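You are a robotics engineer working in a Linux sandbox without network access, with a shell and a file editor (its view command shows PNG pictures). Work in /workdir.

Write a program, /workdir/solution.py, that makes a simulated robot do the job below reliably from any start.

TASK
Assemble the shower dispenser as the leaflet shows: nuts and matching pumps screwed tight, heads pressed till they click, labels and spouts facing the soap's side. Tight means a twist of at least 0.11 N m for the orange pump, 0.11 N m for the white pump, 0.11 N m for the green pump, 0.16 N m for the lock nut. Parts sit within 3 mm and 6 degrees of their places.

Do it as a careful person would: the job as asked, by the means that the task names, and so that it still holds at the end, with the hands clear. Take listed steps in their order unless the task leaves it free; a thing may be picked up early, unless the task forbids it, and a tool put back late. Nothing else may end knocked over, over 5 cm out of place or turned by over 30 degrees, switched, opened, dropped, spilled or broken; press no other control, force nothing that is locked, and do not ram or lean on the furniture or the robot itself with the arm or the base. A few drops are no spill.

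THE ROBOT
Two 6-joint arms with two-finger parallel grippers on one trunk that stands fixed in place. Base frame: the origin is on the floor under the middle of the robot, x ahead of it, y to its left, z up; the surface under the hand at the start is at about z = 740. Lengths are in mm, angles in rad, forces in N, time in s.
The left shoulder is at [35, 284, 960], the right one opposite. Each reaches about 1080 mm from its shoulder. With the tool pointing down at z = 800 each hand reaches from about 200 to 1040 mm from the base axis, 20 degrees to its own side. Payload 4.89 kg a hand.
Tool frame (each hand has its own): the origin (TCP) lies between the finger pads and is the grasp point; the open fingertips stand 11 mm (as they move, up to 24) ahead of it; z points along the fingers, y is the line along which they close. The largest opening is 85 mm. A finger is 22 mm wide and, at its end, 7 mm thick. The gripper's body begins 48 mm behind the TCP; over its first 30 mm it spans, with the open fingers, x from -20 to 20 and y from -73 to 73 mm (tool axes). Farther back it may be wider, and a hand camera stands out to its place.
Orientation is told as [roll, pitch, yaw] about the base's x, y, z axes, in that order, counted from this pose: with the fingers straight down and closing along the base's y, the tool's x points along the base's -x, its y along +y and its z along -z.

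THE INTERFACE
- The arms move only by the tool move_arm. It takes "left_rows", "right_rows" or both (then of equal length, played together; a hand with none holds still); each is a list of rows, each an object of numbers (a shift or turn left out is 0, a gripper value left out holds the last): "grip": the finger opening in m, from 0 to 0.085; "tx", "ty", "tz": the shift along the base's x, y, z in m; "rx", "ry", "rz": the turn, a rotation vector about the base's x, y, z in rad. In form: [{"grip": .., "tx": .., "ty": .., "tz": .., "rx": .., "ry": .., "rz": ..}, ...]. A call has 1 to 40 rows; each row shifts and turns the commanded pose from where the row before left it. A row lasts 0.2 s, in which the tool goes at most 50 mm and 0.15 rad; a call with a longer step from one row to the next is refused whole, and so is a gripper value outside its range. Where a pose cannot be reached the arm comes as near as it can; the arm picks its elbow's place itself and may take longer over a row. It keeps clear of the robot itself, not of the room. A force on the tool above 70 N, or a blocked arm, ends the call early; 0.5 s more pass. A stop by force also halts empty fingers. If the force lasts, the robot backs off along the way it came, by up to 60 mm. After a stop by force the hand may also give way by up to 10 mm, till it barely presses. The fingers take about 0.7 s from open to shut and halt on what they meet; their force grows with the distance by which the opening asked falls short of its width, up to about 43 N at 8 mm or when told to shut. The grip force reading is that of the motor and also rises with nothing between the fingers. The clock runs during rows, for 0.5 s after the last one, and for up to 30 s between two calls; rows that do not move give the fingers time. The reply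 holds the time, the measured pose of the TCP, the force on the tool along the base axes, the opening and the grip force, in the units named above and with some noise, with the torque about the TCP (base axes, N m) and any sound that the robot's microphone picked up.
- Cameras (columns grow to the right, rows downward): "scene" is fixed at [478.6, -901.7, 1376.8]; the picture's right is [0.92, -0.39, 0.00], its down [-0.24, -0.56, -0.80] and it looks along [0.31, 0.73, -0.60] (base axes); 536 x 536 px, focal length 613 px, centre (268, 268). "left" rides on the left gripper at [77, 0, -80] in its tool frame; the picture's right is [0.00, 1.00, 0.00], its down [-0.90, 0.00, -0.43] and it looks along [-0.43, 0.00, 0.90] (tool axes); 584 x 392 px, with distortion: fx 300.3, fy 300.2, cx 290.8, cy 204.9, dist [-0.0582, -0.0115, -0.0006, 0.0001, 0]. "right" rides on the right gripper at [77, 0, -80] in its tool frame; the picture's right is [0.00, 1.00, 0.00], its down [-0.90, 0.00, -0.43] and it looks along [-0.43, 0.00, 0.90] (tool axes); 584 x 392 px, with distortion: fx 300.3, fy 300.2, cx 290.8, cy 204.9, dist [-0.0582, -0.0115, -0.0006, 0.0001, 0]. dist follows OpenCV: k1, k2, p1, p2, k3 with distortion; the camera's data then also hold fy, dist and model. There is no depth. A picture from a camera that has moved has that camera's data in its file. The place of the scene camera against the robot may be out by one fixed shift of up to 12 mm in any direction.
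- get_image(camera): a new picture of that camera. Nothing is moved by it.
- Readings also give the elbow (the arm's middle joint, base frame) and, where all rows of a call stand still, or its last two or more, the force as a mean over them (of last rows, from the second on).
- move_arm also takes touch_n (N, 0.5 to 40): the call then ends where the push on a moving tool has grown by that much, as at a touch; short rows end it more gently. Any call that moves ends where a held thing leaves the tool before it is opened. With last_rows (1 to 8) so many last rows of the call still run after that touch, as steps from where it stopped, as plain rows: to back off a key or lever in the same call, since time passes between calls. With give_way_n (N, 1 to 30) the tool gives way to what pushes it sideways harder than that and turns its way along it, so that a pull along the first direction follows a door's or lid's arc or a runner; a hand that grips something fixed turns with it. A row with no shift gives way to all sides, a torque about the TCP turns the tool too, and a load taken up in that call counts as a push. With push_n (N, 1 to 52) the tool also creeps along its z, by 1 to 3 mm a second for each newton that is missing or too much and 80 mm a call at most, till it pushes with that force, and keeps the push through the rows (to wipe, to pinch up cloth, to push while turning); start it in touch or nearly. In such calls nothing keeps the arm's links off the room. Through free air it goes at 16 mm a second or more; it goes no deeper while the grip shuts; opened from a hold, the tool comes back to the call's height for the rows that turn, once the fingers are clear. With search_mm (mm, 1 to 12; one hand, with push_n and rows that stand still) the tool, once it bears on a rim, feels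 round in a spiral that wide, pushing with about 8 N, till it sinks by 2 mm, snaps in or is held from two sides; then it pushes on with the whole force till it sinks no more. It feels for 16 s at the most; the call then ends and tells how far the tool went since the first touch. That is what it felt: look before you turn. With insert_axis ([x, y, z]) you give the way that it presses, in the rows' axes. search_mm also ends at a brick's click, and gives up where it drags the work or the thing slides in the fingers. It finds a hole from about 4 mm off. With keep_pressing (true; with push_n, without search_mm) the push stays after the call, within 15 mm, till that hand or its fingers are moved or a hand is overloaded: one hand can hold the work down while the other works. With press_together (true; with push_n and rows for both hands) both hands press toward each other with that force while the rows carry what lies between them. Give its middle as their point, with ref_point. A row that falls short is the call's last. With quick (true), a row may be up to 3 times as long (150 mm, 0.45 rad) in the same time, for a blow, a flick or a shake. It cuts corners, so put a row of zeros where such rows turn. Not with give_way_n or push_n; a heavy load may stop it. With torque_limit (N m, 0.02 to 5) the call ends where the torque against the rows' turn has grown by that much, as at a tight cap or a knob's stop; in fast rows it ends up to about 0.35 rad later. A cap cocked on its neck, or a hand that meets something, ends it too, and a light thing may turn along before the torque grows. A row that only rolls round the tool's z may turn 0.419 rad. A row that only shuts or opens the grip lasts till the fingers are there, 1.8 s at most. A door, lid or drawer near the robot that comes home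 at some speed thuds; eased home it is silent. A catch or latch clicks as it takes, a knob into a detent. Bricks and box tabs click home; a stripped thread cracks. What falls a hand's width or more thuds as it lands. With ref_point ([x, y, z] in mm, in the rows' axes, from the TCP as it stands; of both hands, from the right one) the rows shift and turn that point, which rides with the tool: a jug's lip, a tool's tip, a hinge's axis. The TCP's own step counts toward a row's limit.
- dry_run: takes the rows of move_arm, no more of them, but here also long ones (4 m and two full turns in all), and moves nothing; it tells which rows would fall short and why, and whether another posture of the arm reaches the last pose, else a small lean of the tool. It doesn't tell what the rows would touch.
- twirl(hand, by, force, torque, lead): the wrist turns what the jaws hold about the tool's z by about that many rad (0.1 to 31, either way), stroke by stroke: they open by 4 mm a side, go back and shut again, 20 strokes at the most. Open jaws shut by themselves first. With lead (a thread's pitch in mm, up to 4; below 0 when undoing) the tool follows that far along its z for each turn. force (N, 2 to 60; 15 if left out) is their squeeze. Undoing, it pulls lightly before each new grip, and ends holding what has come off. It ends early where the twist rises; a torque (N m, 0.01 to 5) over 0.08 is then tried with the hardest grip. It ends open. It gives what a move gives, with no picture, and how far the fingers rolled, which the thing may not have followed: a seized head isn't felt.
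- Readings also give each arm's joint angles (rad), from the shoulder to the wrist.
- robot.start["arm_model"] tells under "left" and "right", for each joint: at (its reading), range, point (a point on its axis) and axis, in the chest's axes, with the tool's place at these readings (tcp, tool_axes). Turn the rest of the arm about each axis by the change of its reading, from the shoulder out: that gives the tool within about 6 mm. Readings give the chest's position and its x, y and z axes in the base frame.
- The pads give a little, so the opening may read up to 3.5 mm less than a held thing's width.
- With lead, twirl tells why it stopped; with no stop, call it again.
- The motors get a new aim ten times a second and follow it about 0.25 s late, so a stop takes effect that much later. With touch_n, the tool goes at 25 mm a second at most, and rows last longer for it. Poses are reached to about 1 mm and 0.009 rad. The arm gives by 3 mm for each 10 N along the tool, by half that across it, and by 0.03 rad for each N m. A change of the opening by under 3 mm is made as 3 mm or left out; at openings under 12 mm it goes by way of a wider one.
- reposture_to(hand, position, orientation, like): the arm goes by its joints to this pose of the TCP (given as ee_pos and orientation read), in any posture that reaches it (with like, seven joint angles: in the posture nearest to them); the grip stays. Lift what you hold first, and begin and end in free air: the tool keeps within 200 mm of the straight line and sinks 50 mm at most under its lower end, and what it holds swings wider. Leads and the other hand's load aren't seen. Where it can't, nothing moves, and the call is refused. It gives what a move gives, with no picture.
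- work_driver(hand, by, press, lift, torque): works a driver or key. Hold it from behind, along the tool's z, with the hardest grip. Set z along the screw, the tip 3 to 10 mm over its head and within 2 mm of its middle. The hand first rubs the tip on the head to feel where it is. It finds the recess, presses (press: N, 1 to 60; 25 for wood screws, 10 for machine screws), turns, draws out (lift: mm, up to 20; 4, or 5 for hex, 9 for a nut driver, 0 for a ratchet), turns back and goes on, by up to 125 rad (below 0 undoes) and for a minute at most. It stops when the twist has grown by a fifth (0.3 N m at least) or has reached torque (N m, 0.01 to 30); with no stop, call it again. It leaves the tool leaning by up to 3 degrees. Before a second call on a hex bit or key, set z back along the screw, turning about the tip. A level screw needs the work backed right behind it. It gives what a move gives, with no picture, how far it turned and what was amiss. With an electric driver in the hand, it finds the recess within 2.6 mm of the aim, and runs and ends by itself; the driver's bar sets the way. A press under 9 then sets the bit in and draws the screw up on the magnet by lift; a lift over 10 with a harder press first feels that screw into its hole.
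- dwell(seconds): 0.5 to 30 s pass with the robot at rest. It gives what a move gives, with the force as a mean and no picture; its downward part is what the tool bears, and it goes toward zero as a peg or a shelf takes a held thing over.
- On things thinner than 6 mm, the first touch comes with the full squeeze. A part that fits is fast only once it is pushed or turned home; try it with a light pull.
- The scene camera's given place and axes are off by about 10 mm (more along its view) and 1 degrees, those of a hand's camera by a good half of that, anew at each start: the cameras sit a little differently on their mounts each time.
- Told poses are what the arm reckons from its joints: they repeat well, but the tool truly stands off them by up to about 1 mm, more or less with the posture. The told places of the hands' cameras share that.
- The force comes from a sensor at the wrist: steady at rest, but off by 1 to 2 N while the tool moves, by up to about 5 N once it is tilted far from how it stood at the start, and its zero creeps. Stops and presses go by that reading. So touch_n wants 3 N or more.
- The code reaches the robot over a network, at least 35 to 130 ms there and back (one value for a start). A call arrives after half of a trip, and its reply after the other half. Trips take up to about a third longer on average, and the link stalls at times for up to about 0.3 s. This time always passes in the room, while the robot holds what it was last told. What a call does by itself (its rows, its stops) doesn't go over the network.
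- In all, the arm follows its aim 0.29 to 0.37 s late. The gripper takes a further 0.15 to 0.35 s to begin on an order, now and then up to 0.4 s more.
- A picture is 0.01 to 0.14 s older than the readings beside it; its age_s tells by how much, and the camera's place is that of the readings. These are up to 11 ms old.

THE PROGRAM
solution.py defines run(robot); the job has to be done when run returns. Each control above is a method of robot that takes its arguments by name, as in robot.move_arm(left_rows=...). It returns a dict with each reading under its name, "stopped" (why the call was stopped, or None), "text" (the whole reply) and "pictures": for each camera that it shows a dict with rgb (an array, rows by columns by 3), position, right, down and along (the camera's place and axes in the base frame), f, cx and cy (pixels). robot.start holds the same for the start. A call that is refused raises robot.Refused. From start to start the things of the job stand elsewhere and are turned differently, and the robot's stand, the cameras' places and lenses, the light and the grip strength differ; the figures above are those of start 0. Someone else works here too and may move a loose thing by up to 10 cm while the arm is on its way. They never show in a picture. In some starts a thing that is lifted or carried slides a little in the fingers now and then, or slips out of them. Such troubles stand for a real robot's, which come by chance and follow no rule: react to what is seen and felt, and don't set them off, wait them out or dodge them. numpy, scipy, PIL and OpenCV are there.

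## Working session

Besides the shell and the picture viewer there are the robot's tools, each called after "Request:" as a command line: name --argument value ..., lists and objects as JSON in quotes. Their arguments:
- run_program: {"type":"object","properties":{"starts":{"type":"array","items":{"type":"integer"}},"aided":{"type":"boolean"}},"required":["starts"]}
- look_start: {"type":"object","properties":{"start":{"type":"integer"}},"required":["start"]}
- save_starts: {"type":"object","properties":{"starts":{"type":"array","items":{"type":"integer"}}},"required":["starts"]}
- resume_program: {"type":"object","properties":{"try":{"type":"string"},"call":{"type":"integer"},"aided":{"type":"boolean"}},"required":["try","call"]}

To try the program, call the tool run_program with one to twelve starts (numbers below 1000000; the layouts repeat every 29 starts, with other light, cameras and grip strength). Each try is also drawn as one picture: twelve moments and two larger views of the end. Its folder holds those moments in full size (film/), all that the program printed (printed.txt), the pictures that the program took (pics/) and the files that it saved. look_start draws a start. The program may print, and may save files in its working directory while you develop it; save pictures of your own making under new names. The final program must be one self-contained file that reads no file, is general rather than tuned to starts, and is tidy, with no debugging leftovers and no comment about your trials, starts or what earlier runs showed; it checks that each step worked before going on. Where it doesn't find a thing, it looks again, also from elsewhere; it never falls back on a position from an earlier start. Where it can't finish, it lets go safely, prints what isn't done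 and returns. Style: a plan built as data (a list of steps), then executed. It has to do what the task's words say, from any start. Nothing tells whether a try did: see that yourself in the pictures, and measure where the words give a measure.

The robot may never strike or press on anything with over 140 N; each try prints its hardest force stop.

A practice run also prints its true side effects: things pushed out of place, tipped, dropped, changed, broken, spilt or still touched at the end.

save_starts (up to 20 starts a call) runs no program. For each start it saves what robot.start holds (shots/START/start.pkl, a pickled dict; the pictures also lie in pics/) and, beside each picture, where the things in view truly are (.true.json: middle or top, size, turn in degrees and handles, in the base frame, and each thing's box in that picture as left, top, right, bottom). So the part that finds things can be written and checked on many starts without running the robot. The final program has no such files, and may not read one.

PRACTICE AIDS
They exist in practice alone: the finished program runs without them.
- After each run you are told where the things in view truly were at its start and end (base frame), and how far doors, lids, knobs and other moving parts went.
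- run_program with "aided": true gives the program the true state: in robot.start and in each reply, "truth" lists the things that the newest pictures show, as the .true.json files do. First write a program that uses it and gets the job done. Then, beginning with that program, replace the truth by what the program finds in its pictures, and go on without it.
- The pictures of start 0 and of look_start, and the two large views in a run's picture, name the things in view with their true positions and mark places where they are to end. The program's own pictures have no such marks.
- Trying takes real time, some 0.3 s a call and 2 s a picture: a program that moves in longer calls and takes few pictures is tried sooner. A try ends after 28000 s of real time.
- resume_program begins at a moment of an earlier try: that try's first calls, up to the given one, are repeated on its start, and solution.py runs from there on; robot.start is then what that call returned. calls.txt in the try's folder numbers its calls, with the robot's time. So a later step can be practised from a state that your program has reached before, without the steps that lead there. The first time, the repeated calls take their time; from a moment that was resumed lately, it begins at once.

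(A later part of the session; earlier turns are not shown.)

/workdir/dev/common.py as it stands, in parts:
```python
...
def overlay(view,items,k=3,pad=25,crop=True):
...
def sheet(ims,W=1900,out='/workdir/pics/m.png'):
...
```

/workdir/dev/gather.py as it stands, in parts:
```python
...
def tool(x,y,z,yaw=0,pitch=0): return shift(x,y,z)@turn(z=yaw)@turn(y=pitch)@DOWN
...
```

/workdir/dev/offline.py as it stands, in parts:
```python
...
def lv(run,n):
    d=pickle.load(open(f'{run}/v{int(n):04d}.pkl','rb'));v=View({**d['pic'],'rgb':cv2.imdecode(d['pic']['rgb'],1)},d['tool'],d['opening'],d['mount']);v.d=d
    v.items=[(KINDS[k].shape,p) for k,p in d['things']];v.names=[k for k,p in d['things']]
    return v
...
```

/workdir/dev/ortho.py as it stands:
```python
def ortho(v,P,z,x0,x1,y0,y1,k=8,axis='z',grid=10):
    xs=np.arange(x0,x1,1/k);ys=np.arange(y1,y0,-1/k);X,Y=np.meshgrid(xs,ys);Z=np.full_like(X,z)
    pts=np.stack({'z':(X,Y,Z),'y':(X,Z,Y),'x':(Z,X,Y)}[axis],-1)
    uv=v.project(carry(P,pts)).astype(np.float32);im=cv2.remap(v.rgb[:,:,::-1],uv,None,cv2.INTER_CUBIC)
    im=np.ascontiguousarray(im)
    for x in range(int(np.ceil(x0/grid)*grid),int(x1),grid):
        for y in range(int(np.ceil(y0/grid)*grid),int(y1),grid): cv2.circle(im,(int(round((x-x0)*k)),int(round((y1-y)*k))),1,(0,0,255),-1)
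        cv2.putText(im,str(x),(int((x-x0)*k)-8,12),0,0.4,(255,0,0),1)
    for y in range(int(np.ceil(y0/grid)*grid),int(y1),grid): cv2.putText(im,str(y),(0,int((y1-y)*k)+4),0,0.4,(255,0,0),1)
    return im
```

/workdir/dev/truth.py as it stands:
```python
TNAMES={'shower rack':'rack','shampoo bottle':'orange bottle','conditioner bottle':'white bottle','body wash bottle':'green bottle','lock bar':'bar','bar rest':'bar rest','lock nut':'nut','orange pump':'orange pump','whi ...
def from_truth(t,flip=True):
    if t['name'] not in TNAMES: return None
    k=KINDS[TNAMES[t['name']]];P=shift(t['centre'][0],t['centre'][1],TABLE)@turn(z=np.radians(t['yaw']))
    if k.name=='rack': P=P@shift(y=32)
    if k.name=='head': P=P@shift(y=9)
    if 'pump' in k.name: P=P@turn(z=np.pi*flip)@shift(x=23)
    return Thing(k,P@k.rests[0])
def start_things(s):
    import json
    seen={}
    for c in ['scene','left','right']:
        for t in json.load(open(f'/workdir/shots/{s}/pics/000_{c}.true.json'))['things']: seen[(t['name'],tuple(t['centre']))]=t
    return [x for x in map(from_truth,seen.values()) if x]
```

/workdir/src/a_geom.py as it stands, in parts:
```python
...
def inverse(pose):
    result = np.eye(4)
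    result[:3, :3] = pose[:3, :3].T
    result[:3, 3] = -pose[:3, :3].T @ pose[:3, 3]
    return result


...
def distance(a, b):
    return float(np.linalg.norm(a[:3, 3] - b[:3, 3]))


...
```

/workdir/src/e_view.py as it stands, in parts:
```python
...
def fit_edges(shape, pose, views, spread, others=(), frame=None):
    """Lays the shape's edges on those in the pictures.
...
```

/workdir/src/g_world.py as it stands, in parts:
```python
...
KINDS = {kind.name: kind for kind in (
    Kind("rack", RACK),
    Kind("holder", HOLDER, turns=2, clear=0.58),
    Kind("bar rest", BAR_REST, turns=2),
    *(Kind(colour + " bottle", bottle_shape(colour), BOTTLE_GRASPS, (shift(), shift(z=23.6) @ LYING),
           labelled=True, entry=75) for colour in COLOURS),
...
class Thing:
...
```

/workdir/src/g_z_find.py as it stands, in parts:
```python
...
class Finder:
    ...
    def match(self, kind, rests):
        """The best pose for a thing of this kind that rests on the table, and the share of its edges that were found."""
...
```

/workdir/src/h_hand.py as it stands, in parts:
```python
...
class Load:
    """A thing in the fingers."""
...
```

Request:
run_program --starts '[324,325,326,327,328,329,330,331]' --aided true

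```text
start 324: the program ran to its end; ended at 855 s after 418 calls; force stops 0; side effects: none; picture: runs/031_start324/film.png
truly, at the start (base frame, mm): shower rack middle [763.0, -15.0, 803.0], turned -90.0 degrees; shampoo bottle middle [734.0, -425.0, 803.0], turned 79.0 degrees; conditioner bottle middle [903.0, -453.0, 803.0], turned 19.0 degrees; body wash bottle middle [637.0, 20.0, 803.0], turned 15.0 degrees; lock bar middle [670.0, 207.0, 754.0], turned -90.0 degrees; teal soap dish middle [903.0, 262.0, 748.0], turned 131.0 degrees; pink soap middle [926.0, 3.0, 751.0], turned -148.0 degrees; orange pump middle [902.0, -284.0, 754.0], turned -93.0 degrees; pump head middle [818.0, 293.0, 750.0], turned 89.0 degrees; white pump middle [773.0, -358.0, 754.0], turned 133.0 degrees; pump head middle [902.0, 181.0, 750.0], turned 69.0 degrees; green pump middle [655.0, -79.0, 754.0], turned 129.0 degrees; pump head middle [906.0, 80.0, 750.0], turned 43.0 degrees; lock nut middle [867.0, -167.0, 747.0], turned 82.0 degrees; lock nut middle [635.0, -437.0, 747.0], turned 174.0 degrees; pump holder middle [698.0, -283.0, 777.0], turned -85.0 degrees
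truly, at the end (base frame, mm): shower rack middle [763.0, -15.0, 803.0], turned -90.0 degrees; shampoo bottle middle [734.0, -425.0, 803.0], turned 79.0 degrees; conditioner bottle middle [903.0, -453.0, 803.0], turned 19.0 degrees; body wash bottle middle [774.0, 206.0, 803.0], turned -30.0 degrees; lock bar middle [670.0, 207.0, 754.0], turned -90.0 degrees; teal soap dish middle [903.0, 262.0, 748.0], turned 131.0 degrees; pink soap middle [926.0, 3.0, 751.0], turned -148.0 degrees; orange pump middle [902.0, -284.0, 754.0], turned -93.0 degrees; pump head middle [818.0, 293.0, 750.0], turned 89.0 degrees; white pump middle [773.0, -358.0, 754.0], turned 133.0 degrees; pump head middle [902.0, 181.0, 750.0], turned 69.0 degrees; green pump middle [655.0, -79.0, 754.0], turned 129.0 degrees; pump head middle [906.0, 80.0, 750.0], turned 43.0 degrees; lock nut middle [867.0, -167.0, 747.0], turned 82.0 degrees; lock nut middle [635.0, -437.0, 747.0], turned 174.0 degrees
FAILED too many mishaps

start 325: the program ran to its end; ended at 467 s after 207 calls; force stops 0; side effects: none; picture: runs/031_start325/film.png
truly, at the start (base frame, mm): shower rack middle [770.0, 47.0, 803.0], turned -93.0 degrees; shampoo bottle middle [785.0, -167.0, 803.0], turned -51.0 degrees; conditioner bottle middle [894.0, -89.0, 803.0], turned -59.0 degrees; body wash bottle middle [869.0, -250.0, 803.0], turned -99.0 degrees; lock bar middle [666.0, 249.0, 754.0], turned -91.0 degrees; teal soap dish middle [864.0, 366.0, 748.0], turned 66.0 degrees; pink soap middle [907.0, 11.0, 751.0], turned -82.0 degrees; orange pump middle [877.0, -351.0, 754.0], turned -150.0 degrees; pump head middle [890.0, 104.0, 750.0], turned -171.0 degrees; white pump middle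 [732.0, -364.0, 754.0], turned -12.0 degrees; pump head middle [909.0, 281.0, 750.0], turned -28.0 degrees; green pump middle [624.0, -153.0, 754.0], turned -68.0 degrees; pump head middle [747.0, 329.0, 750.0], turned -23.0 degrees; lock nut middle [649.0, -413.0, 747.0], turned 108.0 degrees; lock nut middle [657.0, 56.0, 747.0], turned -23.0 degrees; bar rest middle [666.0, 249.0, 746.0], turned -91.0 degrees
truly, at the end (base frame, mm): shower rack middle [770.0, 47.0, 803.0], turned -93.0 degrees; shampoo bottle middle [785.0, -167.0, 803.0], turned -51.0 degrees; conditioner bottle middle [894.0, -89.0, 803.0], turned -59.0 degrees; body wash bottle middle [869.0, -250.0, 803.0], turned -99.0 degrees; lock bar middle [666.0, 249.0, 754.0], turned -91.0 degrees; teal soap dish middle [736.0, 49.0, 754.0], turned 88.0 degrees; pink soap middle [737.0, 48.0, 761.0], turned -92.0 degrees; orange pump middle [877.0, -351.0, 754.0], turned -150.0 degrees; pump head middle [890.0, 104.0, 750.0], turned -171.0 degrees; white pump middle [732.0, -364.0, 754.0], turned -12.0 degrees; pump head middle [909.0, 281.0, 750.0], turned -28.0 degrees; green pump middle [624.0, -153.0, 754.0], turned -68.0 degrees; pump head middle [747.0, 329.0, 750.0], turned -23.0 degrees; lock nut middle [649.0, -413.0, 747.0], turned 108.0 degrees; lock nut middle [657.0, 56.0, 747.0], turned -23.0 degrees
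TOP dish [-0.4 -0.6] 0.6 seen [-0.4 -0.5]
TOP dish [-0.3 -0.4] 0.5 seen [-0.4 -0.5] soap [ 0.3 -0.5] -0.4 seen [ 0.2 -0.4]
TOP dish [ 0.1 -0.4] 0.5 seen [-0.4 -0.5] soap [-0.4 -0.5] -0.1 seen [-0.3  0.2]
TOP dish [-0.2 -0.2] 0.5 seen [-0.4 -0.5] soap [0.5 0.5] 0.1 seen [0.7 1.1]

start 326: the program ran to its end; ended at 1102 s after 527 calls; force stops 0; side effects: none; picture: runs/031_start326/film.png
truly, at the start (base frame, mm): shower rack middle [871.0, -113.0, 803.0], turned -91.0 degrees; shampoo bottle middle [1024.0, -241.0, 803.0], turned -26.0 degrees; conditioner bottle middle [834.0, -552.0, 803.0], turned -52.0 degrees; body wash bottle middle [880.0, -367.0, 803.0], turned 67.0 degrees; lock bar middle [753.0, 114.0, 754.0], turned -90.0 degrees; teal soap dish middle [889.0, 142.0, 748.0], turned 22.0 degrees; pink soap middle [1003.0, -78.0, 751.0], turned -141.0 degrees; orange pump middle [713.0, -461.0, 754.0], turned -127.0 degrees; pump head middle [985.0, 22.0, 750.0], turned 4.0 degrees; white pump middle [751.0, -200.0, 754.0], turned 180.0 degrees; pump head middle [889.0, 220.0, 750.0], turned 9.0 degrees; green pump middle [975.0, -545.0, 754.0], turned -85.0 degrees; pump head middle [750.0, -72.0, 750.0], turned 68.0 degrees; lock nut middle [759.0, -133.0, 747.0], turned 171.0 degrees; lock nut middle [710.0, -297.0, 747.0], turned 87.0 degrees; bar rest middle [753.0, 114.0, 746.0], turned -90.0 degrees
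truly, at the end (base frame, mm): shower rack middle [868.0, -111.0, 803.0], turned -92.0 degrees; shampoo bottle middle [1024.0, -241.0, 803.0], turned -26.0 degrees; conditioner bottle middle [834.0, -552.0, 803.0], turned -52.0 degrees; body wash bottle middle [880.0, -367.0, 803.0], turned 67.0 degrees; lock bar middle [753.0, 114.0, 754.0], turned -90.0 degrees; teal soap dish middle [835.0, -110.0, 754.0], turned 88.0 degrees; pink soap middle [1003.0, -78.0, 751.0], turned -141.0 degrees; orange pump middle [713.0, -461.0, 754.0], turned -127.0 degrees; pump head middle [985.0, 22.0, 750.0], turned 4.0 degrees; white pump middle [751.0, -200.0, 754.0], turned 180.0 degrees; pump head middle [889.0, 220.0, 750.0], turned 9.0 degrees; green pump middle [975.0, -545.0, 754.0], turned -85.0 degrees; pump head middle [750.0, -72.0, 750.0], turned 68.0 degrees; lock nut middle [759.0, -133.0, 747.0], turned 171.0 degrees; lock nut middle [710.0, -297.0, 747.0], turned 87.0 degrees
TOP dish [-0.6  0.4] 0.0 seen [-0.2  0.5]
FAILED too many mishaps

start 327: the program ran to its end; ended at 400 s after 174 calls; force stops 0; side effects: none; picture: runs/031_start327/film.png
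truly, at the start (base frame, mm): shower rack middle [774.0, -103.0, 803.0], turned -91.0 degrees; shampoo bottle middle [775.0, -449.0, 803.0], turned -30.0 degrees; conditioner bottle middle [767.0, -559.0, 803.0], turned 124.0 degrees; body wash bottle middle [896.0, -423.0, 803.0], turned 35.0 degrees; lock bar middle [643.0, 112.0, 754.0], turned -92.0 degrees; teal soap dish middle [798.0, 167.0, 748.0], turned -75.0 degrees; pink soap middle [895.0, 102.0, 751.0], turned -90.0 degrees; orange pump middle [700.0, -558.0, 754.0], turned 136.0 degrees; pump head middle [943.0, 247.0, 750.0], turned 16.0 degrees; white pump middle [595.0, -510.0, 754.0], turned -179.0 degrees; pump head middle [901.0, -85.0, 750.0], turned 150.0 degrees; green pump middle [852.0, -528.0, 754.0], turned 71.0 degrees; pump head middle [719.0, 240.0, 750.0], turned -162.0 degrees; lock nut middle [899.0, -271.0, 747.0], turned 168.0 degrees; lock nut middle [819.0, -310.0, 747.0], turned -87.0 degrees; pump holder middle [659.0, -419.0, 777.0], turned -83.0 degrees
truly, at the end (base frame, mm): shower rack middle [774.0, -103.0, 803.0], turned -91.0 degrees; shampoo bottle middle [775.0, -449.0, 803.0], turned -30.0 degrees; conditioner bottle middle [767.0, -559.0, 803.0], turned 124.0 degrees; body wash bottle middle [896.0, -423.0, 803.0], turned 35.0 degrees; lock bar middle [643.0, 112.0, 754.0], turned -92.0 degrees; teal soap dish middle [741.0, -101.0, 754.0], turned -91.0 degrees; pink soap middle [741.0, -102.0, 761.0], turned -91.0 degrees; orange pump middle [700.0, -558.0, 754.0], turned 136.0 degrees; pump head middle [943.0, 247.0, 750.0], turned 16.0 degrees; white pump middle [595.0, -510.0, 754.0], turned -179.0 degrees; pump head middle [901.0, -85.0, 750.0],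 turned 150.0 degrees; green pump middle [852.0, -528.0, 754.0], turned 71.0 degrees; pump head middle [719.0, 240.0, 750.0], turned -162.0 degrees; lock nut middle [899.0, -271.0, 747.0], turned 168.0 degrees; lock nut middle [819.0, -310.0, 747.0], turned -87.0 degrees; pump holder middle [659.0, -419.0, 777.0], turned -83.0 degrees
TOP dish [-0.5  0.2] 0.3 seen [-0.8  0.2]
TOP dish [-0.3  0.1] 0.5 seen [-0.8  0.2] soap [0.2 0.5] 0.0 seen [-0.2  0.2]
TOP dish [-0.9  0.4] 0.1 seen [-0.8  0.2] soap [-0.8  0.1] 0.2 seen [-0.9 -0. ]
TOP dish [-0.7  0.5] 0.1 seen [-0.8  0.2] soap [-0.1  0.5] -0.1 seen [-0.4  0.6]

start 328: the program ran to its end; ended at 525 s after 231 calls; force stops 0; side effects: none; picture: runs/031_start328/film.png
truly, at the start (base frame, mm): shower rack middle [776.0, -3.0, 803.0], turned -90.0 degrees; shampoo bottle middle [882.0, -308.0, 803.0], turned 163.0 degrees; conditioner bottle middle [754.0, -477.0, 803.0], turned -142.0 degrees; body wash bottle middle [933.0, -115.0, 803.0], turned 30.0 degrees; lock bar middle [662.0, 229.0, 754.0], turned -92.0 degrees; teal soap dish middle [799.0, 236.0, 748.0], turned 161.0 degrees; pink soap middle [912.0, 181.0, 751.0], turned -90.0 degrees; orange pump middle [882.0, -410.0, 754.0], turned 54.0 degrees; pump head middle [647.0, 16.0, 750.0], turned -145.0 degrees; white pump middle [737.0, -216.0, 754.0], turned 132.0 degrees; pump head middle [941.0, 64.0, 750.0], turned -16.0 degrees; green pump middle [722.0, -265.0, 754.0], turned -31.0 degrees; pump head middle [850.0, 354.0, 750.0], turned -171.0 degrees; lock nut middle [812.0, -215.0, 747.0], turned 137.0 degrees; lock nut middle [637.0, -66.0, 747.0], turned 63.0 degrees; pump holder middle [675.0, -273.0, 777.0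], turned -73.0 degrees
truly, at the end (base frame, mm): shower rack middle [776.0, -3.0, 803.0], turned -90.0 degrees; shampoo bottle middle [882.0, -308.0, 803.0], turned 163.0 degrees; conditioner bottle middle [754.0, -477.0, 803.0], turned -142.0 degrees; body wash bottle middle [933.0, -115.0, 803.0], turned 30.0 degrees; lock bar middle [662.0, 229.0, 754.0], turned -92.0 degrees; teal soap dish middle [741.0, -4.0, 754.0], turned -90.0 degrees; pink soap middle [743.0, -3.0, 761.0], turned -90.0 degrees; orange pump middle [882.0, -410.0, 754.0], turned 54.0 degrees; pump head middle [647.0, 16.0, 750.0], turned -145.0 degrees; white pump middle [737.0, -216.0, 754.0], turned 132.0 degrees; pump head middle [941.0, 64.0, 750.0], turned -16.0 degrees; green pump middle [722.0, -265.0, 754.0], turned -31.0 degrees; pump head middle [850.0, 354.0, 750.0], turned -171.0 degrees; lock nut middle [812.0, -215.0, 747.0], turned 137.0 degrees; lock nut middle [637.0, -66.0, 747.0], turned 63.0 degrees
TOP dish [ 1. -4.] -0.1 seen [ 0.6 -1.7]
TOP dish [ 1.2 -1.2] 0.3 seen [ 0.6 -1.7] soap [0.3 0.6] 0.1 seen [-0.1  0.2]
TOP dish [ 1.2 -0.8] -0.1 seen [ 0.6 -1.7] soap [0.8 0.4] -0.1 seen [ 0.4 -0.2]
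TOP dish [ 1. -1.] -0.1 seen [ 0.6 -1.7] soap [0.2 0.3] -0.2 seen [0.1 0.1]

start 329: the program ran to its end; ended at 681 s after 307 calls; force stops 0; side effects: none; picture: runs/031_start329/film.png
truly, at the start (base frame, mm): shower rack middle [763.0, -15.0, 803.0], turned -90.0 degrees; shampoo bottle middle [902.0, -198.0, 803.0], turned 88.0 degrees; conditioner bottle middle [903.0, -298.0, 803.0], turned -7.0 degrees; body wash bottle middle [824.0, -227.0, 803.0], turned 158.0 degrees; lock bar middle [650.0, 219.0, 754.0], turned -87.0 degrees; teal soap dish middle [911.0, 244.0, 748.0], turned -62.0 degrees; pink soap middle [815.0, 198.0, 751.0], turned -78.0 degrees; orange pump middle [589.0, -165.0, 754.0], turned 147.0 degrees; pump head middle [809.0, 306.0, 750.0], turned -42.0 degrees; white pump middle [641.0, 6.0, 754.0], turned 7.0 degrees; pump head middle [892.0, -28.0, 750.0], turned -111.0 degrees; green pump middle [770.0, -457.0, 754.0], turned -75.0 degrees; pump head middle [927.0, 32.0, 750.0], turned -50.0 degrees; lock nut middle [944.0, -102.0, 747.0], turned 119.0 degrees; lock nut middle [647.0, -72.0, 747.0], turned -102.0 degrees; bar rest middle [650.0, 219.0, 746.0], turned -87.0 degrees
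truly, at the end (base frame, mm): shower rack middle [763.0, -15.0, 803.0], turned -90.0 degrees; shampoo bottle middle [902.0, -198.0, 803.0], turned 88.0 degrees; conditioner bottle middle [903.0, -298.0, 803.0], turned -7.0 degrees; body wash bottle middle [824.0, -227.0, 803.0], turned 158.0 degrees; lock bar middle [650.0, 219.0, 754.0], turned -87.0 degrees; teal soap dish middle [730.0, -15.0, 754.0], turned -90.0 degrees; pink soap middle [730.0, -15.0, 761.0], turned -90.0 degrees; orange pump middle [589.0, -165.0, 754.0], turned 147.0 degrees; pump head middle [809.0, 306.0, 750.0], turned -42.0 degrees; white pump middle [641.0, 6.0, 754.0], turned 7.0 degrees; pump head middle [892.0, -28.0, 750.0], turned -111.0 degrees; green pump middle [770.0, -457.0, 754.0], turned -75.0 degrees; pump head middle [927.0, 32.0, 750.0], turned -50.0 degrees; lock nut middle [647.0, -72.0, 747.0], turned -102.0 degrees
TOP dish [0.2 0.4] 0.4 seen [ 0.  -0.3]
TOP dish [0.3 0.8] 0.5 seen [ 0.  -0.3] soap [0.7 1.9] -0.1 seen [0.5 0.9]
TOP dish [-0.3  0.5] 0.5 seen [ 0.  -0.3] soap [0.1 0.2] -0.2 seen [-0.1 -0.1]
TOP dish [-0.6  0.5] 0.4 seen [ 0.  -0.3] soap [-0.1  0.6] -0.0 seen [-0.3  0.4]

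start 330: the program ran to its end; ended at 626 s after 275 calls; force stops 0; side effects: none; picture: runs/031_start330/film.png
truly, at the start (base frame, mm): shower rack middle [767.0, -64.0, 803.0], turned -91.0 degrees; shampoo bottle middle [908.0, -179.0, 803.0], turned 135.0 degrees; conditioner bottle middle [732.0, -508.0, 803.0], turned -22.0 degrees; body wash bottle middle [854.0, -489.0, 803.0], turned -113.0 degrees; lock bar middle [659.0, 151.0, 754.0], turned -88.0 degrees; teal soap dish middle [888.0, 254.0, 748.0], turned 31.0 degrees; pink soap middle [836.0, 158.0, 751.0], turned 9.0 degrees; orange pump middle [633.0, -306.0, 755.0], turned -155.0 degrees; pump head middle [921.0, 95.0, 750.0], turned 73.0 degrees; white pump middle [900.0, -324.0, 754.0], turned 175.0 degrees; pump head middle [915.0, -43.0, 750.0], turned -31.0 degrees; green pump middle [648.0, -385.0, 754.0], turned -155.0 degrees; pump head middle [745.0, 252.0, 750.0], turned -53.0 degrees; lock nut middle [733.0, 153.0, 747.0], turned 175.0 degrees; lock nut middle [652.0, -505.0, 747.0], turned 150.0 degrees; pump holder middle [724.0, -353.0, 777.0], turned -83.0 degrees
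truly, at the end (base frame, mm): shower rack middle [767.0, -64.0, 803.0], turned -91.0 degrees; shampoo bottle middle [908.0, -179.0, 803.0], turned 135.0 degrees; conditioner bottle middle [732.0, -508.0, 803.0], turned -22.0 degrees; body wash bottle middle [854.0, -489.0, 803.0], turned -113.0 degrees; lock bar middle [659.0, 151.0, 754.0], turned -88.0 degrees; teal soap dish middle [733.0, -63.0, 754.0], turned 89.0 degrees; pink soap middle [733.0, -64.0, 761.0], turned 89.0 degrees; orange pump middle [633.0, -306.0, 755.0], turned -155.0 degrees; pump head middle [921.0, 95.0, 750.0], turned 73.0 degrees; white pump middle [900.0, -324.0, 754.0], turned 175.0 degrees; pump head middle [915.0, -43.0, 750.0], turned -31.0 degrees; green pump middle [648.0, -385.0, 754.0], turned -155.0 degrees; pump head middle [745.0, 252.0, 750.0], turned -53.0 degrees; lock nut middle [733.0, 153.0, 747.0], turned 175.0 degrees; lock nut middle [652.0, -505.0, 747.0], turned 150.0 degrees
TOP dish [ 0.2 -0.5] -0.2 seen [-0.1 -0.6]
TOP dish [ 0.2 -0.4] -0.1 seen [-0.1 -0.6] soap [ 1.2 -0.5] 0.1 seen [ 0.7 -0.4]
TOP dish [0.1 0.3] -0.3 seen [-0.1 -0.6] soap [0.4 0.6] 0.3 seen [0.2 0.3]
TOP dish [-0.   0.4] -0.3 seen [-0.1 -0.6] soap [ 0.2 -0.1] -0.3 seen [ 0.1 -0. ]

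start 331: the program ran to its end; ended at 396 s after 174 calls; force stops 0; side effects: none; picture: runs/031_start331/film.png
truly, at the start (base frame, mm): shower rack middle [770.0, -102.0, 803.0], turned -92.0 degrees; shampoo bottle middle [794.0, -335.0, 803.0], turned -49.0 degrees; conditioner bottle middle [690.0, -549.0, 803.0], turned 36.0 degrees; body wash bottle middle [826.0, -423.0, 803.0], turned 68.0 degrees; lock bar middle [652.0, 119.0, 754.0], turned -92.0 degrees; teal soap dish middle [884.0, 233.0, 748.0], turned -3.0 degrees; pink soap middle [785.0, 134.0, 751.0], turned -123.0 degrees; orange pump middle [874.0, -150.0, 754.0], turned 52.0 degrees; pump head middle [901.0, 140.0, 750.0], turned 91.0 degrees; white pump middle [889.0, -505.0, 754.0], turned -8.0 degrees; pump head middle [850.0, 155.0, 750.0], turned 174.0 degrees; green pump middle [659.0, -95.0, 754.0], turned -53.0 degrees; pump head middle [898.0, 53.0, 750.0], turned 29.0 degrees; lock nut middle [880.0, -275.0, 747.0], turned -156.0 degrees; lock nut middle [918.0, -456.0, 747.0], turned 123.0 degrees; bar rest middle [652.0, 119.0, 746.0], turned -92.0 degrees
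truly, at the end (base frame, mm): shower rack middle [770.0, -102.0, 803.0], turned -92.0 degrees; shampoo bottle middle [794.0, -335.0, 803.0], turned -49.0 degrees; conditioner bottle middle [690.0, -549.0, 803.0], turned 36.0 degrees; body wash bottle middle [826.0, -423.0, 803.0], turned 68.0 degrees; lock bar middle [652.0, 119.0, 754.0], turned -92.0 degrees; teal soap dish middle [737.0, -100.0, 754.0], turned -92.0 degrees; pink soap middle [736.0, -102.0, 761.0], turned -92.0 degrees; orange pump middle [874.0, -150.0, 754.0], turned 52.0 degrees; pump head middle [901.0, 140.0, 750.0], turned 91.0 degrees; white pump middle [889.0, -505.0, 754.0], turned -8.0 degrees; pump head middle [850.0, 155.0, 750.0], turned 174.0 degrees; green pump middle [659.0, -95.0, 754.0], turned -53.0 degrees; pump head middle [898.0, 53.0, 750.0], turned 29.0 degrees; lock nut middle [880.0, -275.0, 747.0], turned -156.0 degrees; lock nut middle [918.0, -456.0, 747.0], turned 123.0 degrees
TOP dish [ 0.1 -1.9] 0.1 seen [-0.5 -0.2]
TOP dish [0.1 0.9] 0.2 seen [-0.5 -0.2] soap [1.1 0.9] 0.0 seen [0.6 0. ]
TOP dish [-0.3  0.7] 0.1 seen [-0.5 -0.2] soap [-0.1  0.5] 0.1 seen [-0.4  0.5]
TOP dish [-0.7  0.8] 0.2 seen [-0.5 -0.2] soap [0.6 0.2] -0.0 seen [0.4 0.3]
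```

```bash
cd /workdir; for s in 324 325 326 328 329 330; do echo == $s; grep -v "guess\|verify\|feel\|found\|label\|measure rack\|gripped" runs/031_start$s/log.txt | grep -B3 "Mishap\|SLID" | cut -c1-170 | head -34; done
```

```text
== 324
[50 95s] take green bottle left tilts 0.0 0.0 width 47.4 to [773. 207. 740.]
[54 134s] measure green bottle 2 [0.33 0.3  0.  ] [ 0.    0.   -0.01] 0.94
[61 145s]   seen green bottle [ 0.   -0.36 -0.12] [ 0. -0. -0.] 0.84 apart 0.21 
Mishap: there is no place to set the dish down
Mishap: there is no place to set the dish down
Mishap: there is no place to set the dish down
Mishap: there is no place to set the dish down
Mishap: there is no place to set the dish down
Mishap: there is no place to set the dish down
Mishap: there is no place to set the dish down
Mishap: there is no place to set the dish down
== 325
[127 297s] take soap left tilts 0.28 0.28 width 60.8 to [736.  49. 750.]
[131 306s] measure soap 2 [0.33 0.19 0.  ] [0. 0. 0.] 0.86
[138 319s]   seen soap [-0.05 -0.   -0.2 ] [-0.   -0.01 -0.  ] 0.94 apart 0.15 
[140 324s]   seen soap [1.18 0.05 1.57] [ 0.    0.02 -0.  ] 0.97 apart 1.64 SLID
[142 328s]   seen soap [0.91 0.12 1.92] [ 0.    0.02 -0.  ] 0.9 apart 1.65 SLID
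== 326
[100 222s] take dish left tilts 0.28 0.28 width 74.2 to [ 837. -111.  746.]
[104 236s] measure dish 2 [-0.25 -0.42  0.  ] [0. 0. 0.] 0.59
[111 250s]   seen dish [ 0.55 -0.01 -2.96] [ 0.   -0.09 -0.  ] 0.73 apart 2.08 SLID
[113 258s]   seen dish [ 2.34  0.01 -1.83] [ 0.  0. -0.] 0.77 apart 0.76 
[117 265s] take dish left tilts 0.28 0.28 width 74.2 to [ 837. -111.  746.]
[121 272s] measure dish 2 [-0.67  0.25  0.  ] [ 0.  0. -0.] 0.61
[128 287s]   seen dish [-0.37 -0.09 -2.49] [ 0.   -0.07 -0.  ] 0.78 apart 1.96 SLID
[130 295s]   seen dish [-0.67 -0.21  3.7 ] [ 0.    0.02 -0.  ] 0.69 apart 1.79 SLID
[134 302s] take dish left tilts 0.28 0.28 width 74.2 to [ 837. -111.  746.]
[138 309s] measure dish 2 [-1.44  1.96  0.  ] [0. 0. 0.] 0.63
[145 324s]   seen dish [-1.42 -0.06 -0.8 ] [ 0.  -0.1 -0. ] 0.74 apart 1.87 SLID
[147 331s]   seen dish [-1.25 -0.23  6.11] [ 0.    0.04 -0.  ] 0.72 apart 2.87 SLID
[151 339s] take dish left tilts 0.28 0.28 width 74.2 to [ 837. -111.  746.]
[155 346s] measure dish 2 [-0.94  2.73  0.  ] [ 0.  0. -0.] 0.65
[162 361s]   seen dish [-1.47  0.04 -1.58] [ 0.   -0.06 -0.  ] 0.8 apart 1.9 SLID
[164 365s]   seen dish [-0.43 -0.01 -0.42] [ 0.   -0.06 -0.  ] 0.72 apart 1.03 SLID
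--
[168 384s] lowered [-3.62  2.22  0.9 ]
[173 390s] inspect dish 2 [-0.17  0.47  0.  ] [ 0.  0. -0.] 0.8
TOP 175 dish [-0.6  0.4] 0.0 seen [-0.2  0.5] rack [0.2 1.3]
Mishap: there is no room for the hand
Mishap: there is no room for the hand
Mishap: there is no room for the hand
Mishap: there is no room for the hand
Mishap: there is no room for the hand
Mishap: there is no room for the hand
Mishap: there is no room for the hand
Mishap: there is no room for the hand
== 328
[50 97s] take dish left tilts 0.28 0.28 width 74.2 to [743.  -3. 746.]
[54 130s] measure dish 2 [-0.38  0.4   0.  ] [0. 0. 0.] 0.79
[61 144s]   seen dish [-0.39  0.02  0.33] [ 0.    0.02 -0.  ] 0.79 apart 0.56 
[63 149s]   seen dish [-2.67 -0.11 -0.39] [-0.   -0.11  0.  ] 0.83 apart 2.29 SLID
--
[70 168s] take dish left tilts 0.28 0.28 width 74.2 to [743.  -3. 746.]
[74 175s] measure dish 2 [1.28 0.04 0.  ] [0. 0. 0.] 0.77
[81 189s]   seen dish [ 0.34 -0.13  0.21] [ 0.    0.03 -0.  ] 0.82 apart 0.6 
[83 194s]   seen dish [-2.39 -0.05 -0.76] [ 0.   -0.12  0.  ] 0.82 apart 2.4 SLID
[86 206s]   seen dish [-0.7   0.1   0.96] [-0.   -0.02  0.  ] 0.83 apart 0.28 
[90 214s] take dish left tilts 0.28 0.28 width 74.2 to [743.  -3. 746.]
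[94 221s] measure dish 2 [0.53 0.13 0.  ] [0. 0. 0.] 0.77
[101 235s]   seen dish [-2.81  0.11  2.25] [ 0.    0.03 -0.  ] 0.82 apart 1.34 SLID
== 329
[50 94s] take dish left tilts 0.28 0.28 width 74.2 to [729. -15. 746.]
[54 132s] measure dish 2 [-0.07  0.32  0.  ] [0. 0. 0.] 0.89
[61 144s]   seen dish [0.96 0.28 1.18] [-0.    0.06  0.  ] 0.74 apart 1.59 SLID
[63 149s]   seen dish [0.42 0.03 1.28] [-0.    0.04  0.  ] 0.83 apart 1.2 SLID
[67 157s] take dish left tilts 0.28 0.28 width 74.2 to [729. -15. 746.]
[71 167s] measure dish 2 [0.31 0.03 0.  ] [0. 0. 0.] 0.9
[78 179s]   seen dish [0.32 0.15 0.37] [ 0.    0.01 -0.  ] 0.82 apart 0.46 
[80 184s]   seen dish [-1.37 -0.09 -1.56] [ 0.   -0.12 -0.  ] 0.82 apart 2.55 SLID
[82 192s]   seen dish [-1.67 -0.2  -1.19] [ 0.   -0.08 -0.  ] 0.66 apart 2.01 SLID
--
TOP 108 dish [0.2 0.4] 0.4 seen [ 0.  -0.3] rack [0.2 0.2]
[109 249s] take soap left tilts 0.28 0.28 width 60.8 to [729. -15. 750.]
[113 260s] measure soap 2 [-0.37  0.43  0.  ] [0. 0. 0.] 0.86
[121 277s]   seen soap [1.85 0.15 0.46] [-0.   -0.02  0.  ] 0.86 apart 1.66 SLID
[124 287s]   seen soap [ 2.17 -0.02  2.13] [-0.    0.07  0.  ] 0.88 apart 2.43 SLID
[128 294s] take soap left tilts 0.28 0.28 width 60.8 to [729. -15. 750.]
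[132 304s] measure soap 2 [-1.87 -0.11  0.  ] [ 0.  0. -0.] 0.83
[140 321s]   seen soap [ 0.76  0.15 -1.64] [ 0.    0.04 -0.  ] 0.96 apart 0.5 
[142 326s]   seen soap [-0.04 -0.17 -2.86] [ 0.   -0.02 -0.  ] 0.95 apart 1.45 SLID
[145 338s]   seen soap [ 0.29 -0.19 -1.92] [ 0.    0.04 -0.  ] 0.96 apart 0.93 
[149 346s] take soap left tilts 0.28 0.28 width 60.8 to [729. -15. 750.]
[153 355s] measure soap 2 [-0.51 -0.    0.  ] [0. 0. 0.] 0.89
Mishap: the fingers missed the soap
== 330
TOP 72 dish [ 0.2 -0.5] -0.2 seen [-0.1 -0.6] rack [0.3 0.8]
[73 178s] take soap left tilts 0.28 0.28 width 60.8 to [734. -64. 750.]
[77 189s] measure soap 2 [0.15 0.07 0.  ] [0. 0. 0.] 0.75
[84 204s]   seen soap [-0.22  0.03 -1.65] [-0.    0.08  0.  ] 0.97 apart 1.43 SLID
[85 210s] move_arm {} -> [835.5, 164.7, 900.2] [-0.002, -0.358, -1.405] 50.8 {'heard': 'thud', 'stopped': 'stopped in row 24 (left hand): the held thing left the tool; th
Mishap: the soap slipped out of the fingers
[137 313s] take soap left tilts 0.28 0.28 width 60.8 to [734. -64. 750.]
[141 325s] measure soap 2 [-0.48  0.17  0.  ] [ 0.  0. -0.] 0.75
[149 342s]   seen soap [ 2.61 -0.13  3.79] [-0.   -0.02  0.  ] 0.9 apart 3.89 SLID
[152 353s]   seen soap [ 2.51 -0.02  3.25] [-0.    0.07  0.  ] 0.97 apart 3.34 SLID
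--
[195 448s] take soap right tilts 0.28 0.28 width 60.8 to [734. -64. 750.]
[199 458s] measure soap 2 [ 0.74 -0.05  0.  ] [ 0.    0.   -0.01] 0.92
[206 471s]   seen soap [ 1.09 -0.04 -0.64] [ 0.    0.01 -0.  ] 0.92 apart 0.49 
[208 476s]   seen soap [1.85 0.04 1.17] [ 0.    0.03 -0.  ] 0.95 apart 1.82 SLID
[210 480s]   seen soap [ 2.16 -0.05  1.48] [ 0.    0.04 -0.  ] 1.0 apart 2.18 SLID
```

```bash
cd /workdir; export OMP_NUM_THREADS=1 OPENBLAS_NUM_THREADS=1; cat > dev/x24.py <<'E'
exec(open('/workdir/dev/offline.py').read())
import re
def loads(run):
    out=[]
    for l in open(run+'/log.txt'):
        m=re.match(r'\[(\d+) \d+s\] gripped (.*?) \d',l)
        if m: out.append([m[2],int(m[1])+1,[]])
        m=re.match(r'\[(\d+) \d+s\]   seen .*apart ([\d.]+)',l)
        if m and out: out[-1][2].append((int(m[1]),float(m[2])))
    return [o for o in out if o[2]]
def first(run,name,n):
    v=lv(run,n);P=min((p for k,p in v.d['things'] if k==name),key=lambda p:distance(p,v.tool));hold=inverse(v.tool)@P
    t=Thing(KINDS[name],P);L=Load(t,None,hold,v);return L,v
if __name__=='__main__':
  for run in sys.argv[1:]:
    for name,n,seen in loads(run):
        if max(a for _,a in seen)<0.9: continue
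        L,v0=first(run,name,n);k=L.thing.kind
        def tight(v): return fit_edges(k.shape,v.tool@L.first_seen,[v],(.05,.05,.05,0,0,0),())[1]
        s=f'{run[5:]} {name} {n}: first {tight(v0):.2f}'
        for m,a in seen:
            v=lv(run,m);p,sh=L.seen(v,L.first_seen);s+=f' | {m} apart {a} still {tight(v):.2f} free {sh:.2f}'
        print(s,flush=True)
E
(python dev/x24.py runs/031_* runs/027_start1{75,83,85,89} > /tmp/a.txt 2>&1 & python dev/x24.py runs/026_* runs/027_start19* > /tmp/b.txt 2>&1; wait; cat /tmp/a.txt /tmp/b.txt)
```

```text
031_start325 soap 135: first 0.95 | 138 apart 0.15 still 0.98 free 0.97 | 140 apart 1.64 still 0.41 free 0.98 | 142 apart 1.65 still 0.42 free 0.93
031_start326 dish 108: first 0.75 | 111 apart 2.08 still 0.30 free 0.71 | 113 apart 0.76 still 0.67 free 0.76
031_start326 dish 125: first 0.76 | 128 apart 1.96 still 0.56 free 0.78 | 130 apart 1.79 still 0.25 free 0.75
031_start326 dish 142: first 0.70 | 145 apart 1.87 still 0.49 free 0.74 | 147 apart 2.87 still 0.39 free 0.70
031_start326 dish 159: first 0.79 | 162 apart 1.9 still 0.43 free 0.76 | 164 apart 1.03 still 0.43 free 0.75
031_start328 dish 58: first 0.93 | 61 apart 0.56 still 0.60 free 0.78 | 63 apart 2.29 still 0.74 free 0.83 | 66 apart 0.23 still 0.83 free 0.86
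031_start328 dish 78: first 0.86 | 81 apart 0.6 still 0.70 free 0.79 | 83 apart 2.4 still 0.74 free 0.81 | 86 apart 0.28 still 0.72 free 0.89
031_start328 dish 98: first 0.83 | 101 apart 1.34 still 0.57 free 0.83 | 103 apart 0.88 still 0.86 free 0.85
031_start328 soap 163: first 0.94 | 166 apart 1.0 still 0.11 free 0.89
031_start328 soap 201: first 0.95 | 204 apart 0.92 still 0.44 free 0.93
031_start329 dish 58: first 0.85 | 61 apart 1.59 still 0.47 free 0.75 | 63 apart 1.2 still 0.61 free 0.82
031_start329 dish 75: first 0.86 | 78 apart 0.46 still 0.73 free 0.82 | 80 apart 2.55 still 0.49 free 0.84 | 82 apart 2.01 still 0.53 free 0.83
031_start329 soap 117: first 0.95 | 121 apart 1.66 still 0.20 free 0.77 | 124 apart 2.43 still 0.26 free 0.93
031_start329 soap 136: first 0.89 | 140 apart 0.5 still 0.38 free 0.98 | 142 apart 1.45 still 0.18 free 0.89 | 145 apart 0.93 still 0.51 free 0.90
031_start329 soap 254: first 0.94 | 257 apart 0.95 still 0.57 free 0.97 | 259 apart 0.91 still 0.49 free 0.91
031_start330 soap 81: first 0.92 | 84 apart 1.43 still 0.49 free 0.99
031_start330 soap 145: first 0.91 | 149 apart 3.89 still 0.39 free 0.81 | 152 apart 3.34 still 0.17 free 0.97
031_start330 soap 203: first 0.91 | 206 apart 0.49 still 0.38 free 0.95 | 208 apart 1.82 still 0.22 free 0.95 | 210 apart 2.18 still 0.33 free 1.00
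027_start175 orange bottle 59: first 0.92 | 62 apart 0.26 still 0.82 free 0.92 | 64 apart 1.81 still 0.33 free 0.90 | 66 apart 1.74 still 0.40 free 0.93
027_start189 orange bottle 62: first 0.96 | 65 apart 1.36 still 0.34 free 0.89
026_start148 soap 464: first 0.88 | 467 apart 0.44 still 0.42 free 0.93 | 469 apart 2.72 still 0.28 free 0.90 | 472 apart 2.92 still 0.12 free 0.91
026_start150 soap 543: first 0.86 | 546 apart 1.77 still 0.16 free 1.00 | 548 apart 1.51 still 0.27 free 0.92
026_start158 green bottle 97: first 0.87 | 100 apart 0.62 still 0.43 free 0.52 | 107 apart 1.28 still 0.35 free 0.43
026_start158 green bottle 169: first 0.91 | 172 apart 1.5 still 0.43 free 0.90 | 174 apart 1.65 still 0.49 free 0.90
026_start158 green pump 372: first 0.86 | 375 apart 1.47 still 0.45 free 0.85
026_start163 orange bottle 59: first 0.84 | 62 apart 1.01 still 0.68 free 0.81 | 64 apart 0.22 still 0.73 free 0.83
026_start166 orange bottle 59: first 0.89 | 62 apart 1.11 still 0.41 free 0.89 | 64 apart 2.28 still 0.24 free 0.88
027_start190 dish 411: first 0.82 | 414 apart 1.29 still 0.53 free 0.79 | 416 apart 0.28 still 0.72 free 0.74
027_start190 dish 428: first 0.82 | 431 apart 2.63 still 0.57 free 0.76 | 433 apart 0.58 still 0.63 free 0.76
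027_start190 dish 445: first 0.84 | 448 apart 0.65 still 0.67 free 0.78 | 450 apart 1.34 still 0.80 free 0.87 | 452 apart 1.12 still 0.75 free 0.76
027_start190 dish 464: first 0.83 | 467 apart 1.01 still 0.54 free 0.83 | 469 apart 0.14 still 0.55 free 0.79
027_start194 soap 424: first 0.79 | 427 apart 1.75 still 0.20 free 0.96 | 429 apart 1.98 still 0.44 free 0.82
027_start194 soap 441: first 0.83 | 444 apart 1.51 still 0.22 free 0.91 | 446 apart 1.52 still 0.17 free 0.86
```

```bash
cd /workdir; export OMP_NUM_THREADS=1 OPENBLAS_NUM_THREADS=1; cat > dev/x25.py <<'E'
exec(open('/workdir/dev/x24.py').read().replace("__name__=='__main__'","False"))
ims=[]
for run,name,n,ms in (('031_start326','dish',108,(111,113)),('031_start328','dish',58,(61,63)),('031_start329','dish',75,(80,82)),('031_start329','soap',117,(121,124))):
    run=R(run);L,v0=first(run,name,n)
    for v in [v0]+[lv(run,m) for m in ms]:
        ims.append(cv2.resize(overlay(v,[(L.thing.kind.shape,v.tool@L.first_seen)],k=3,pad=40),(630,440)))
sheet(ims)
E
python dev/x25.py
```

```text
(no output)
```

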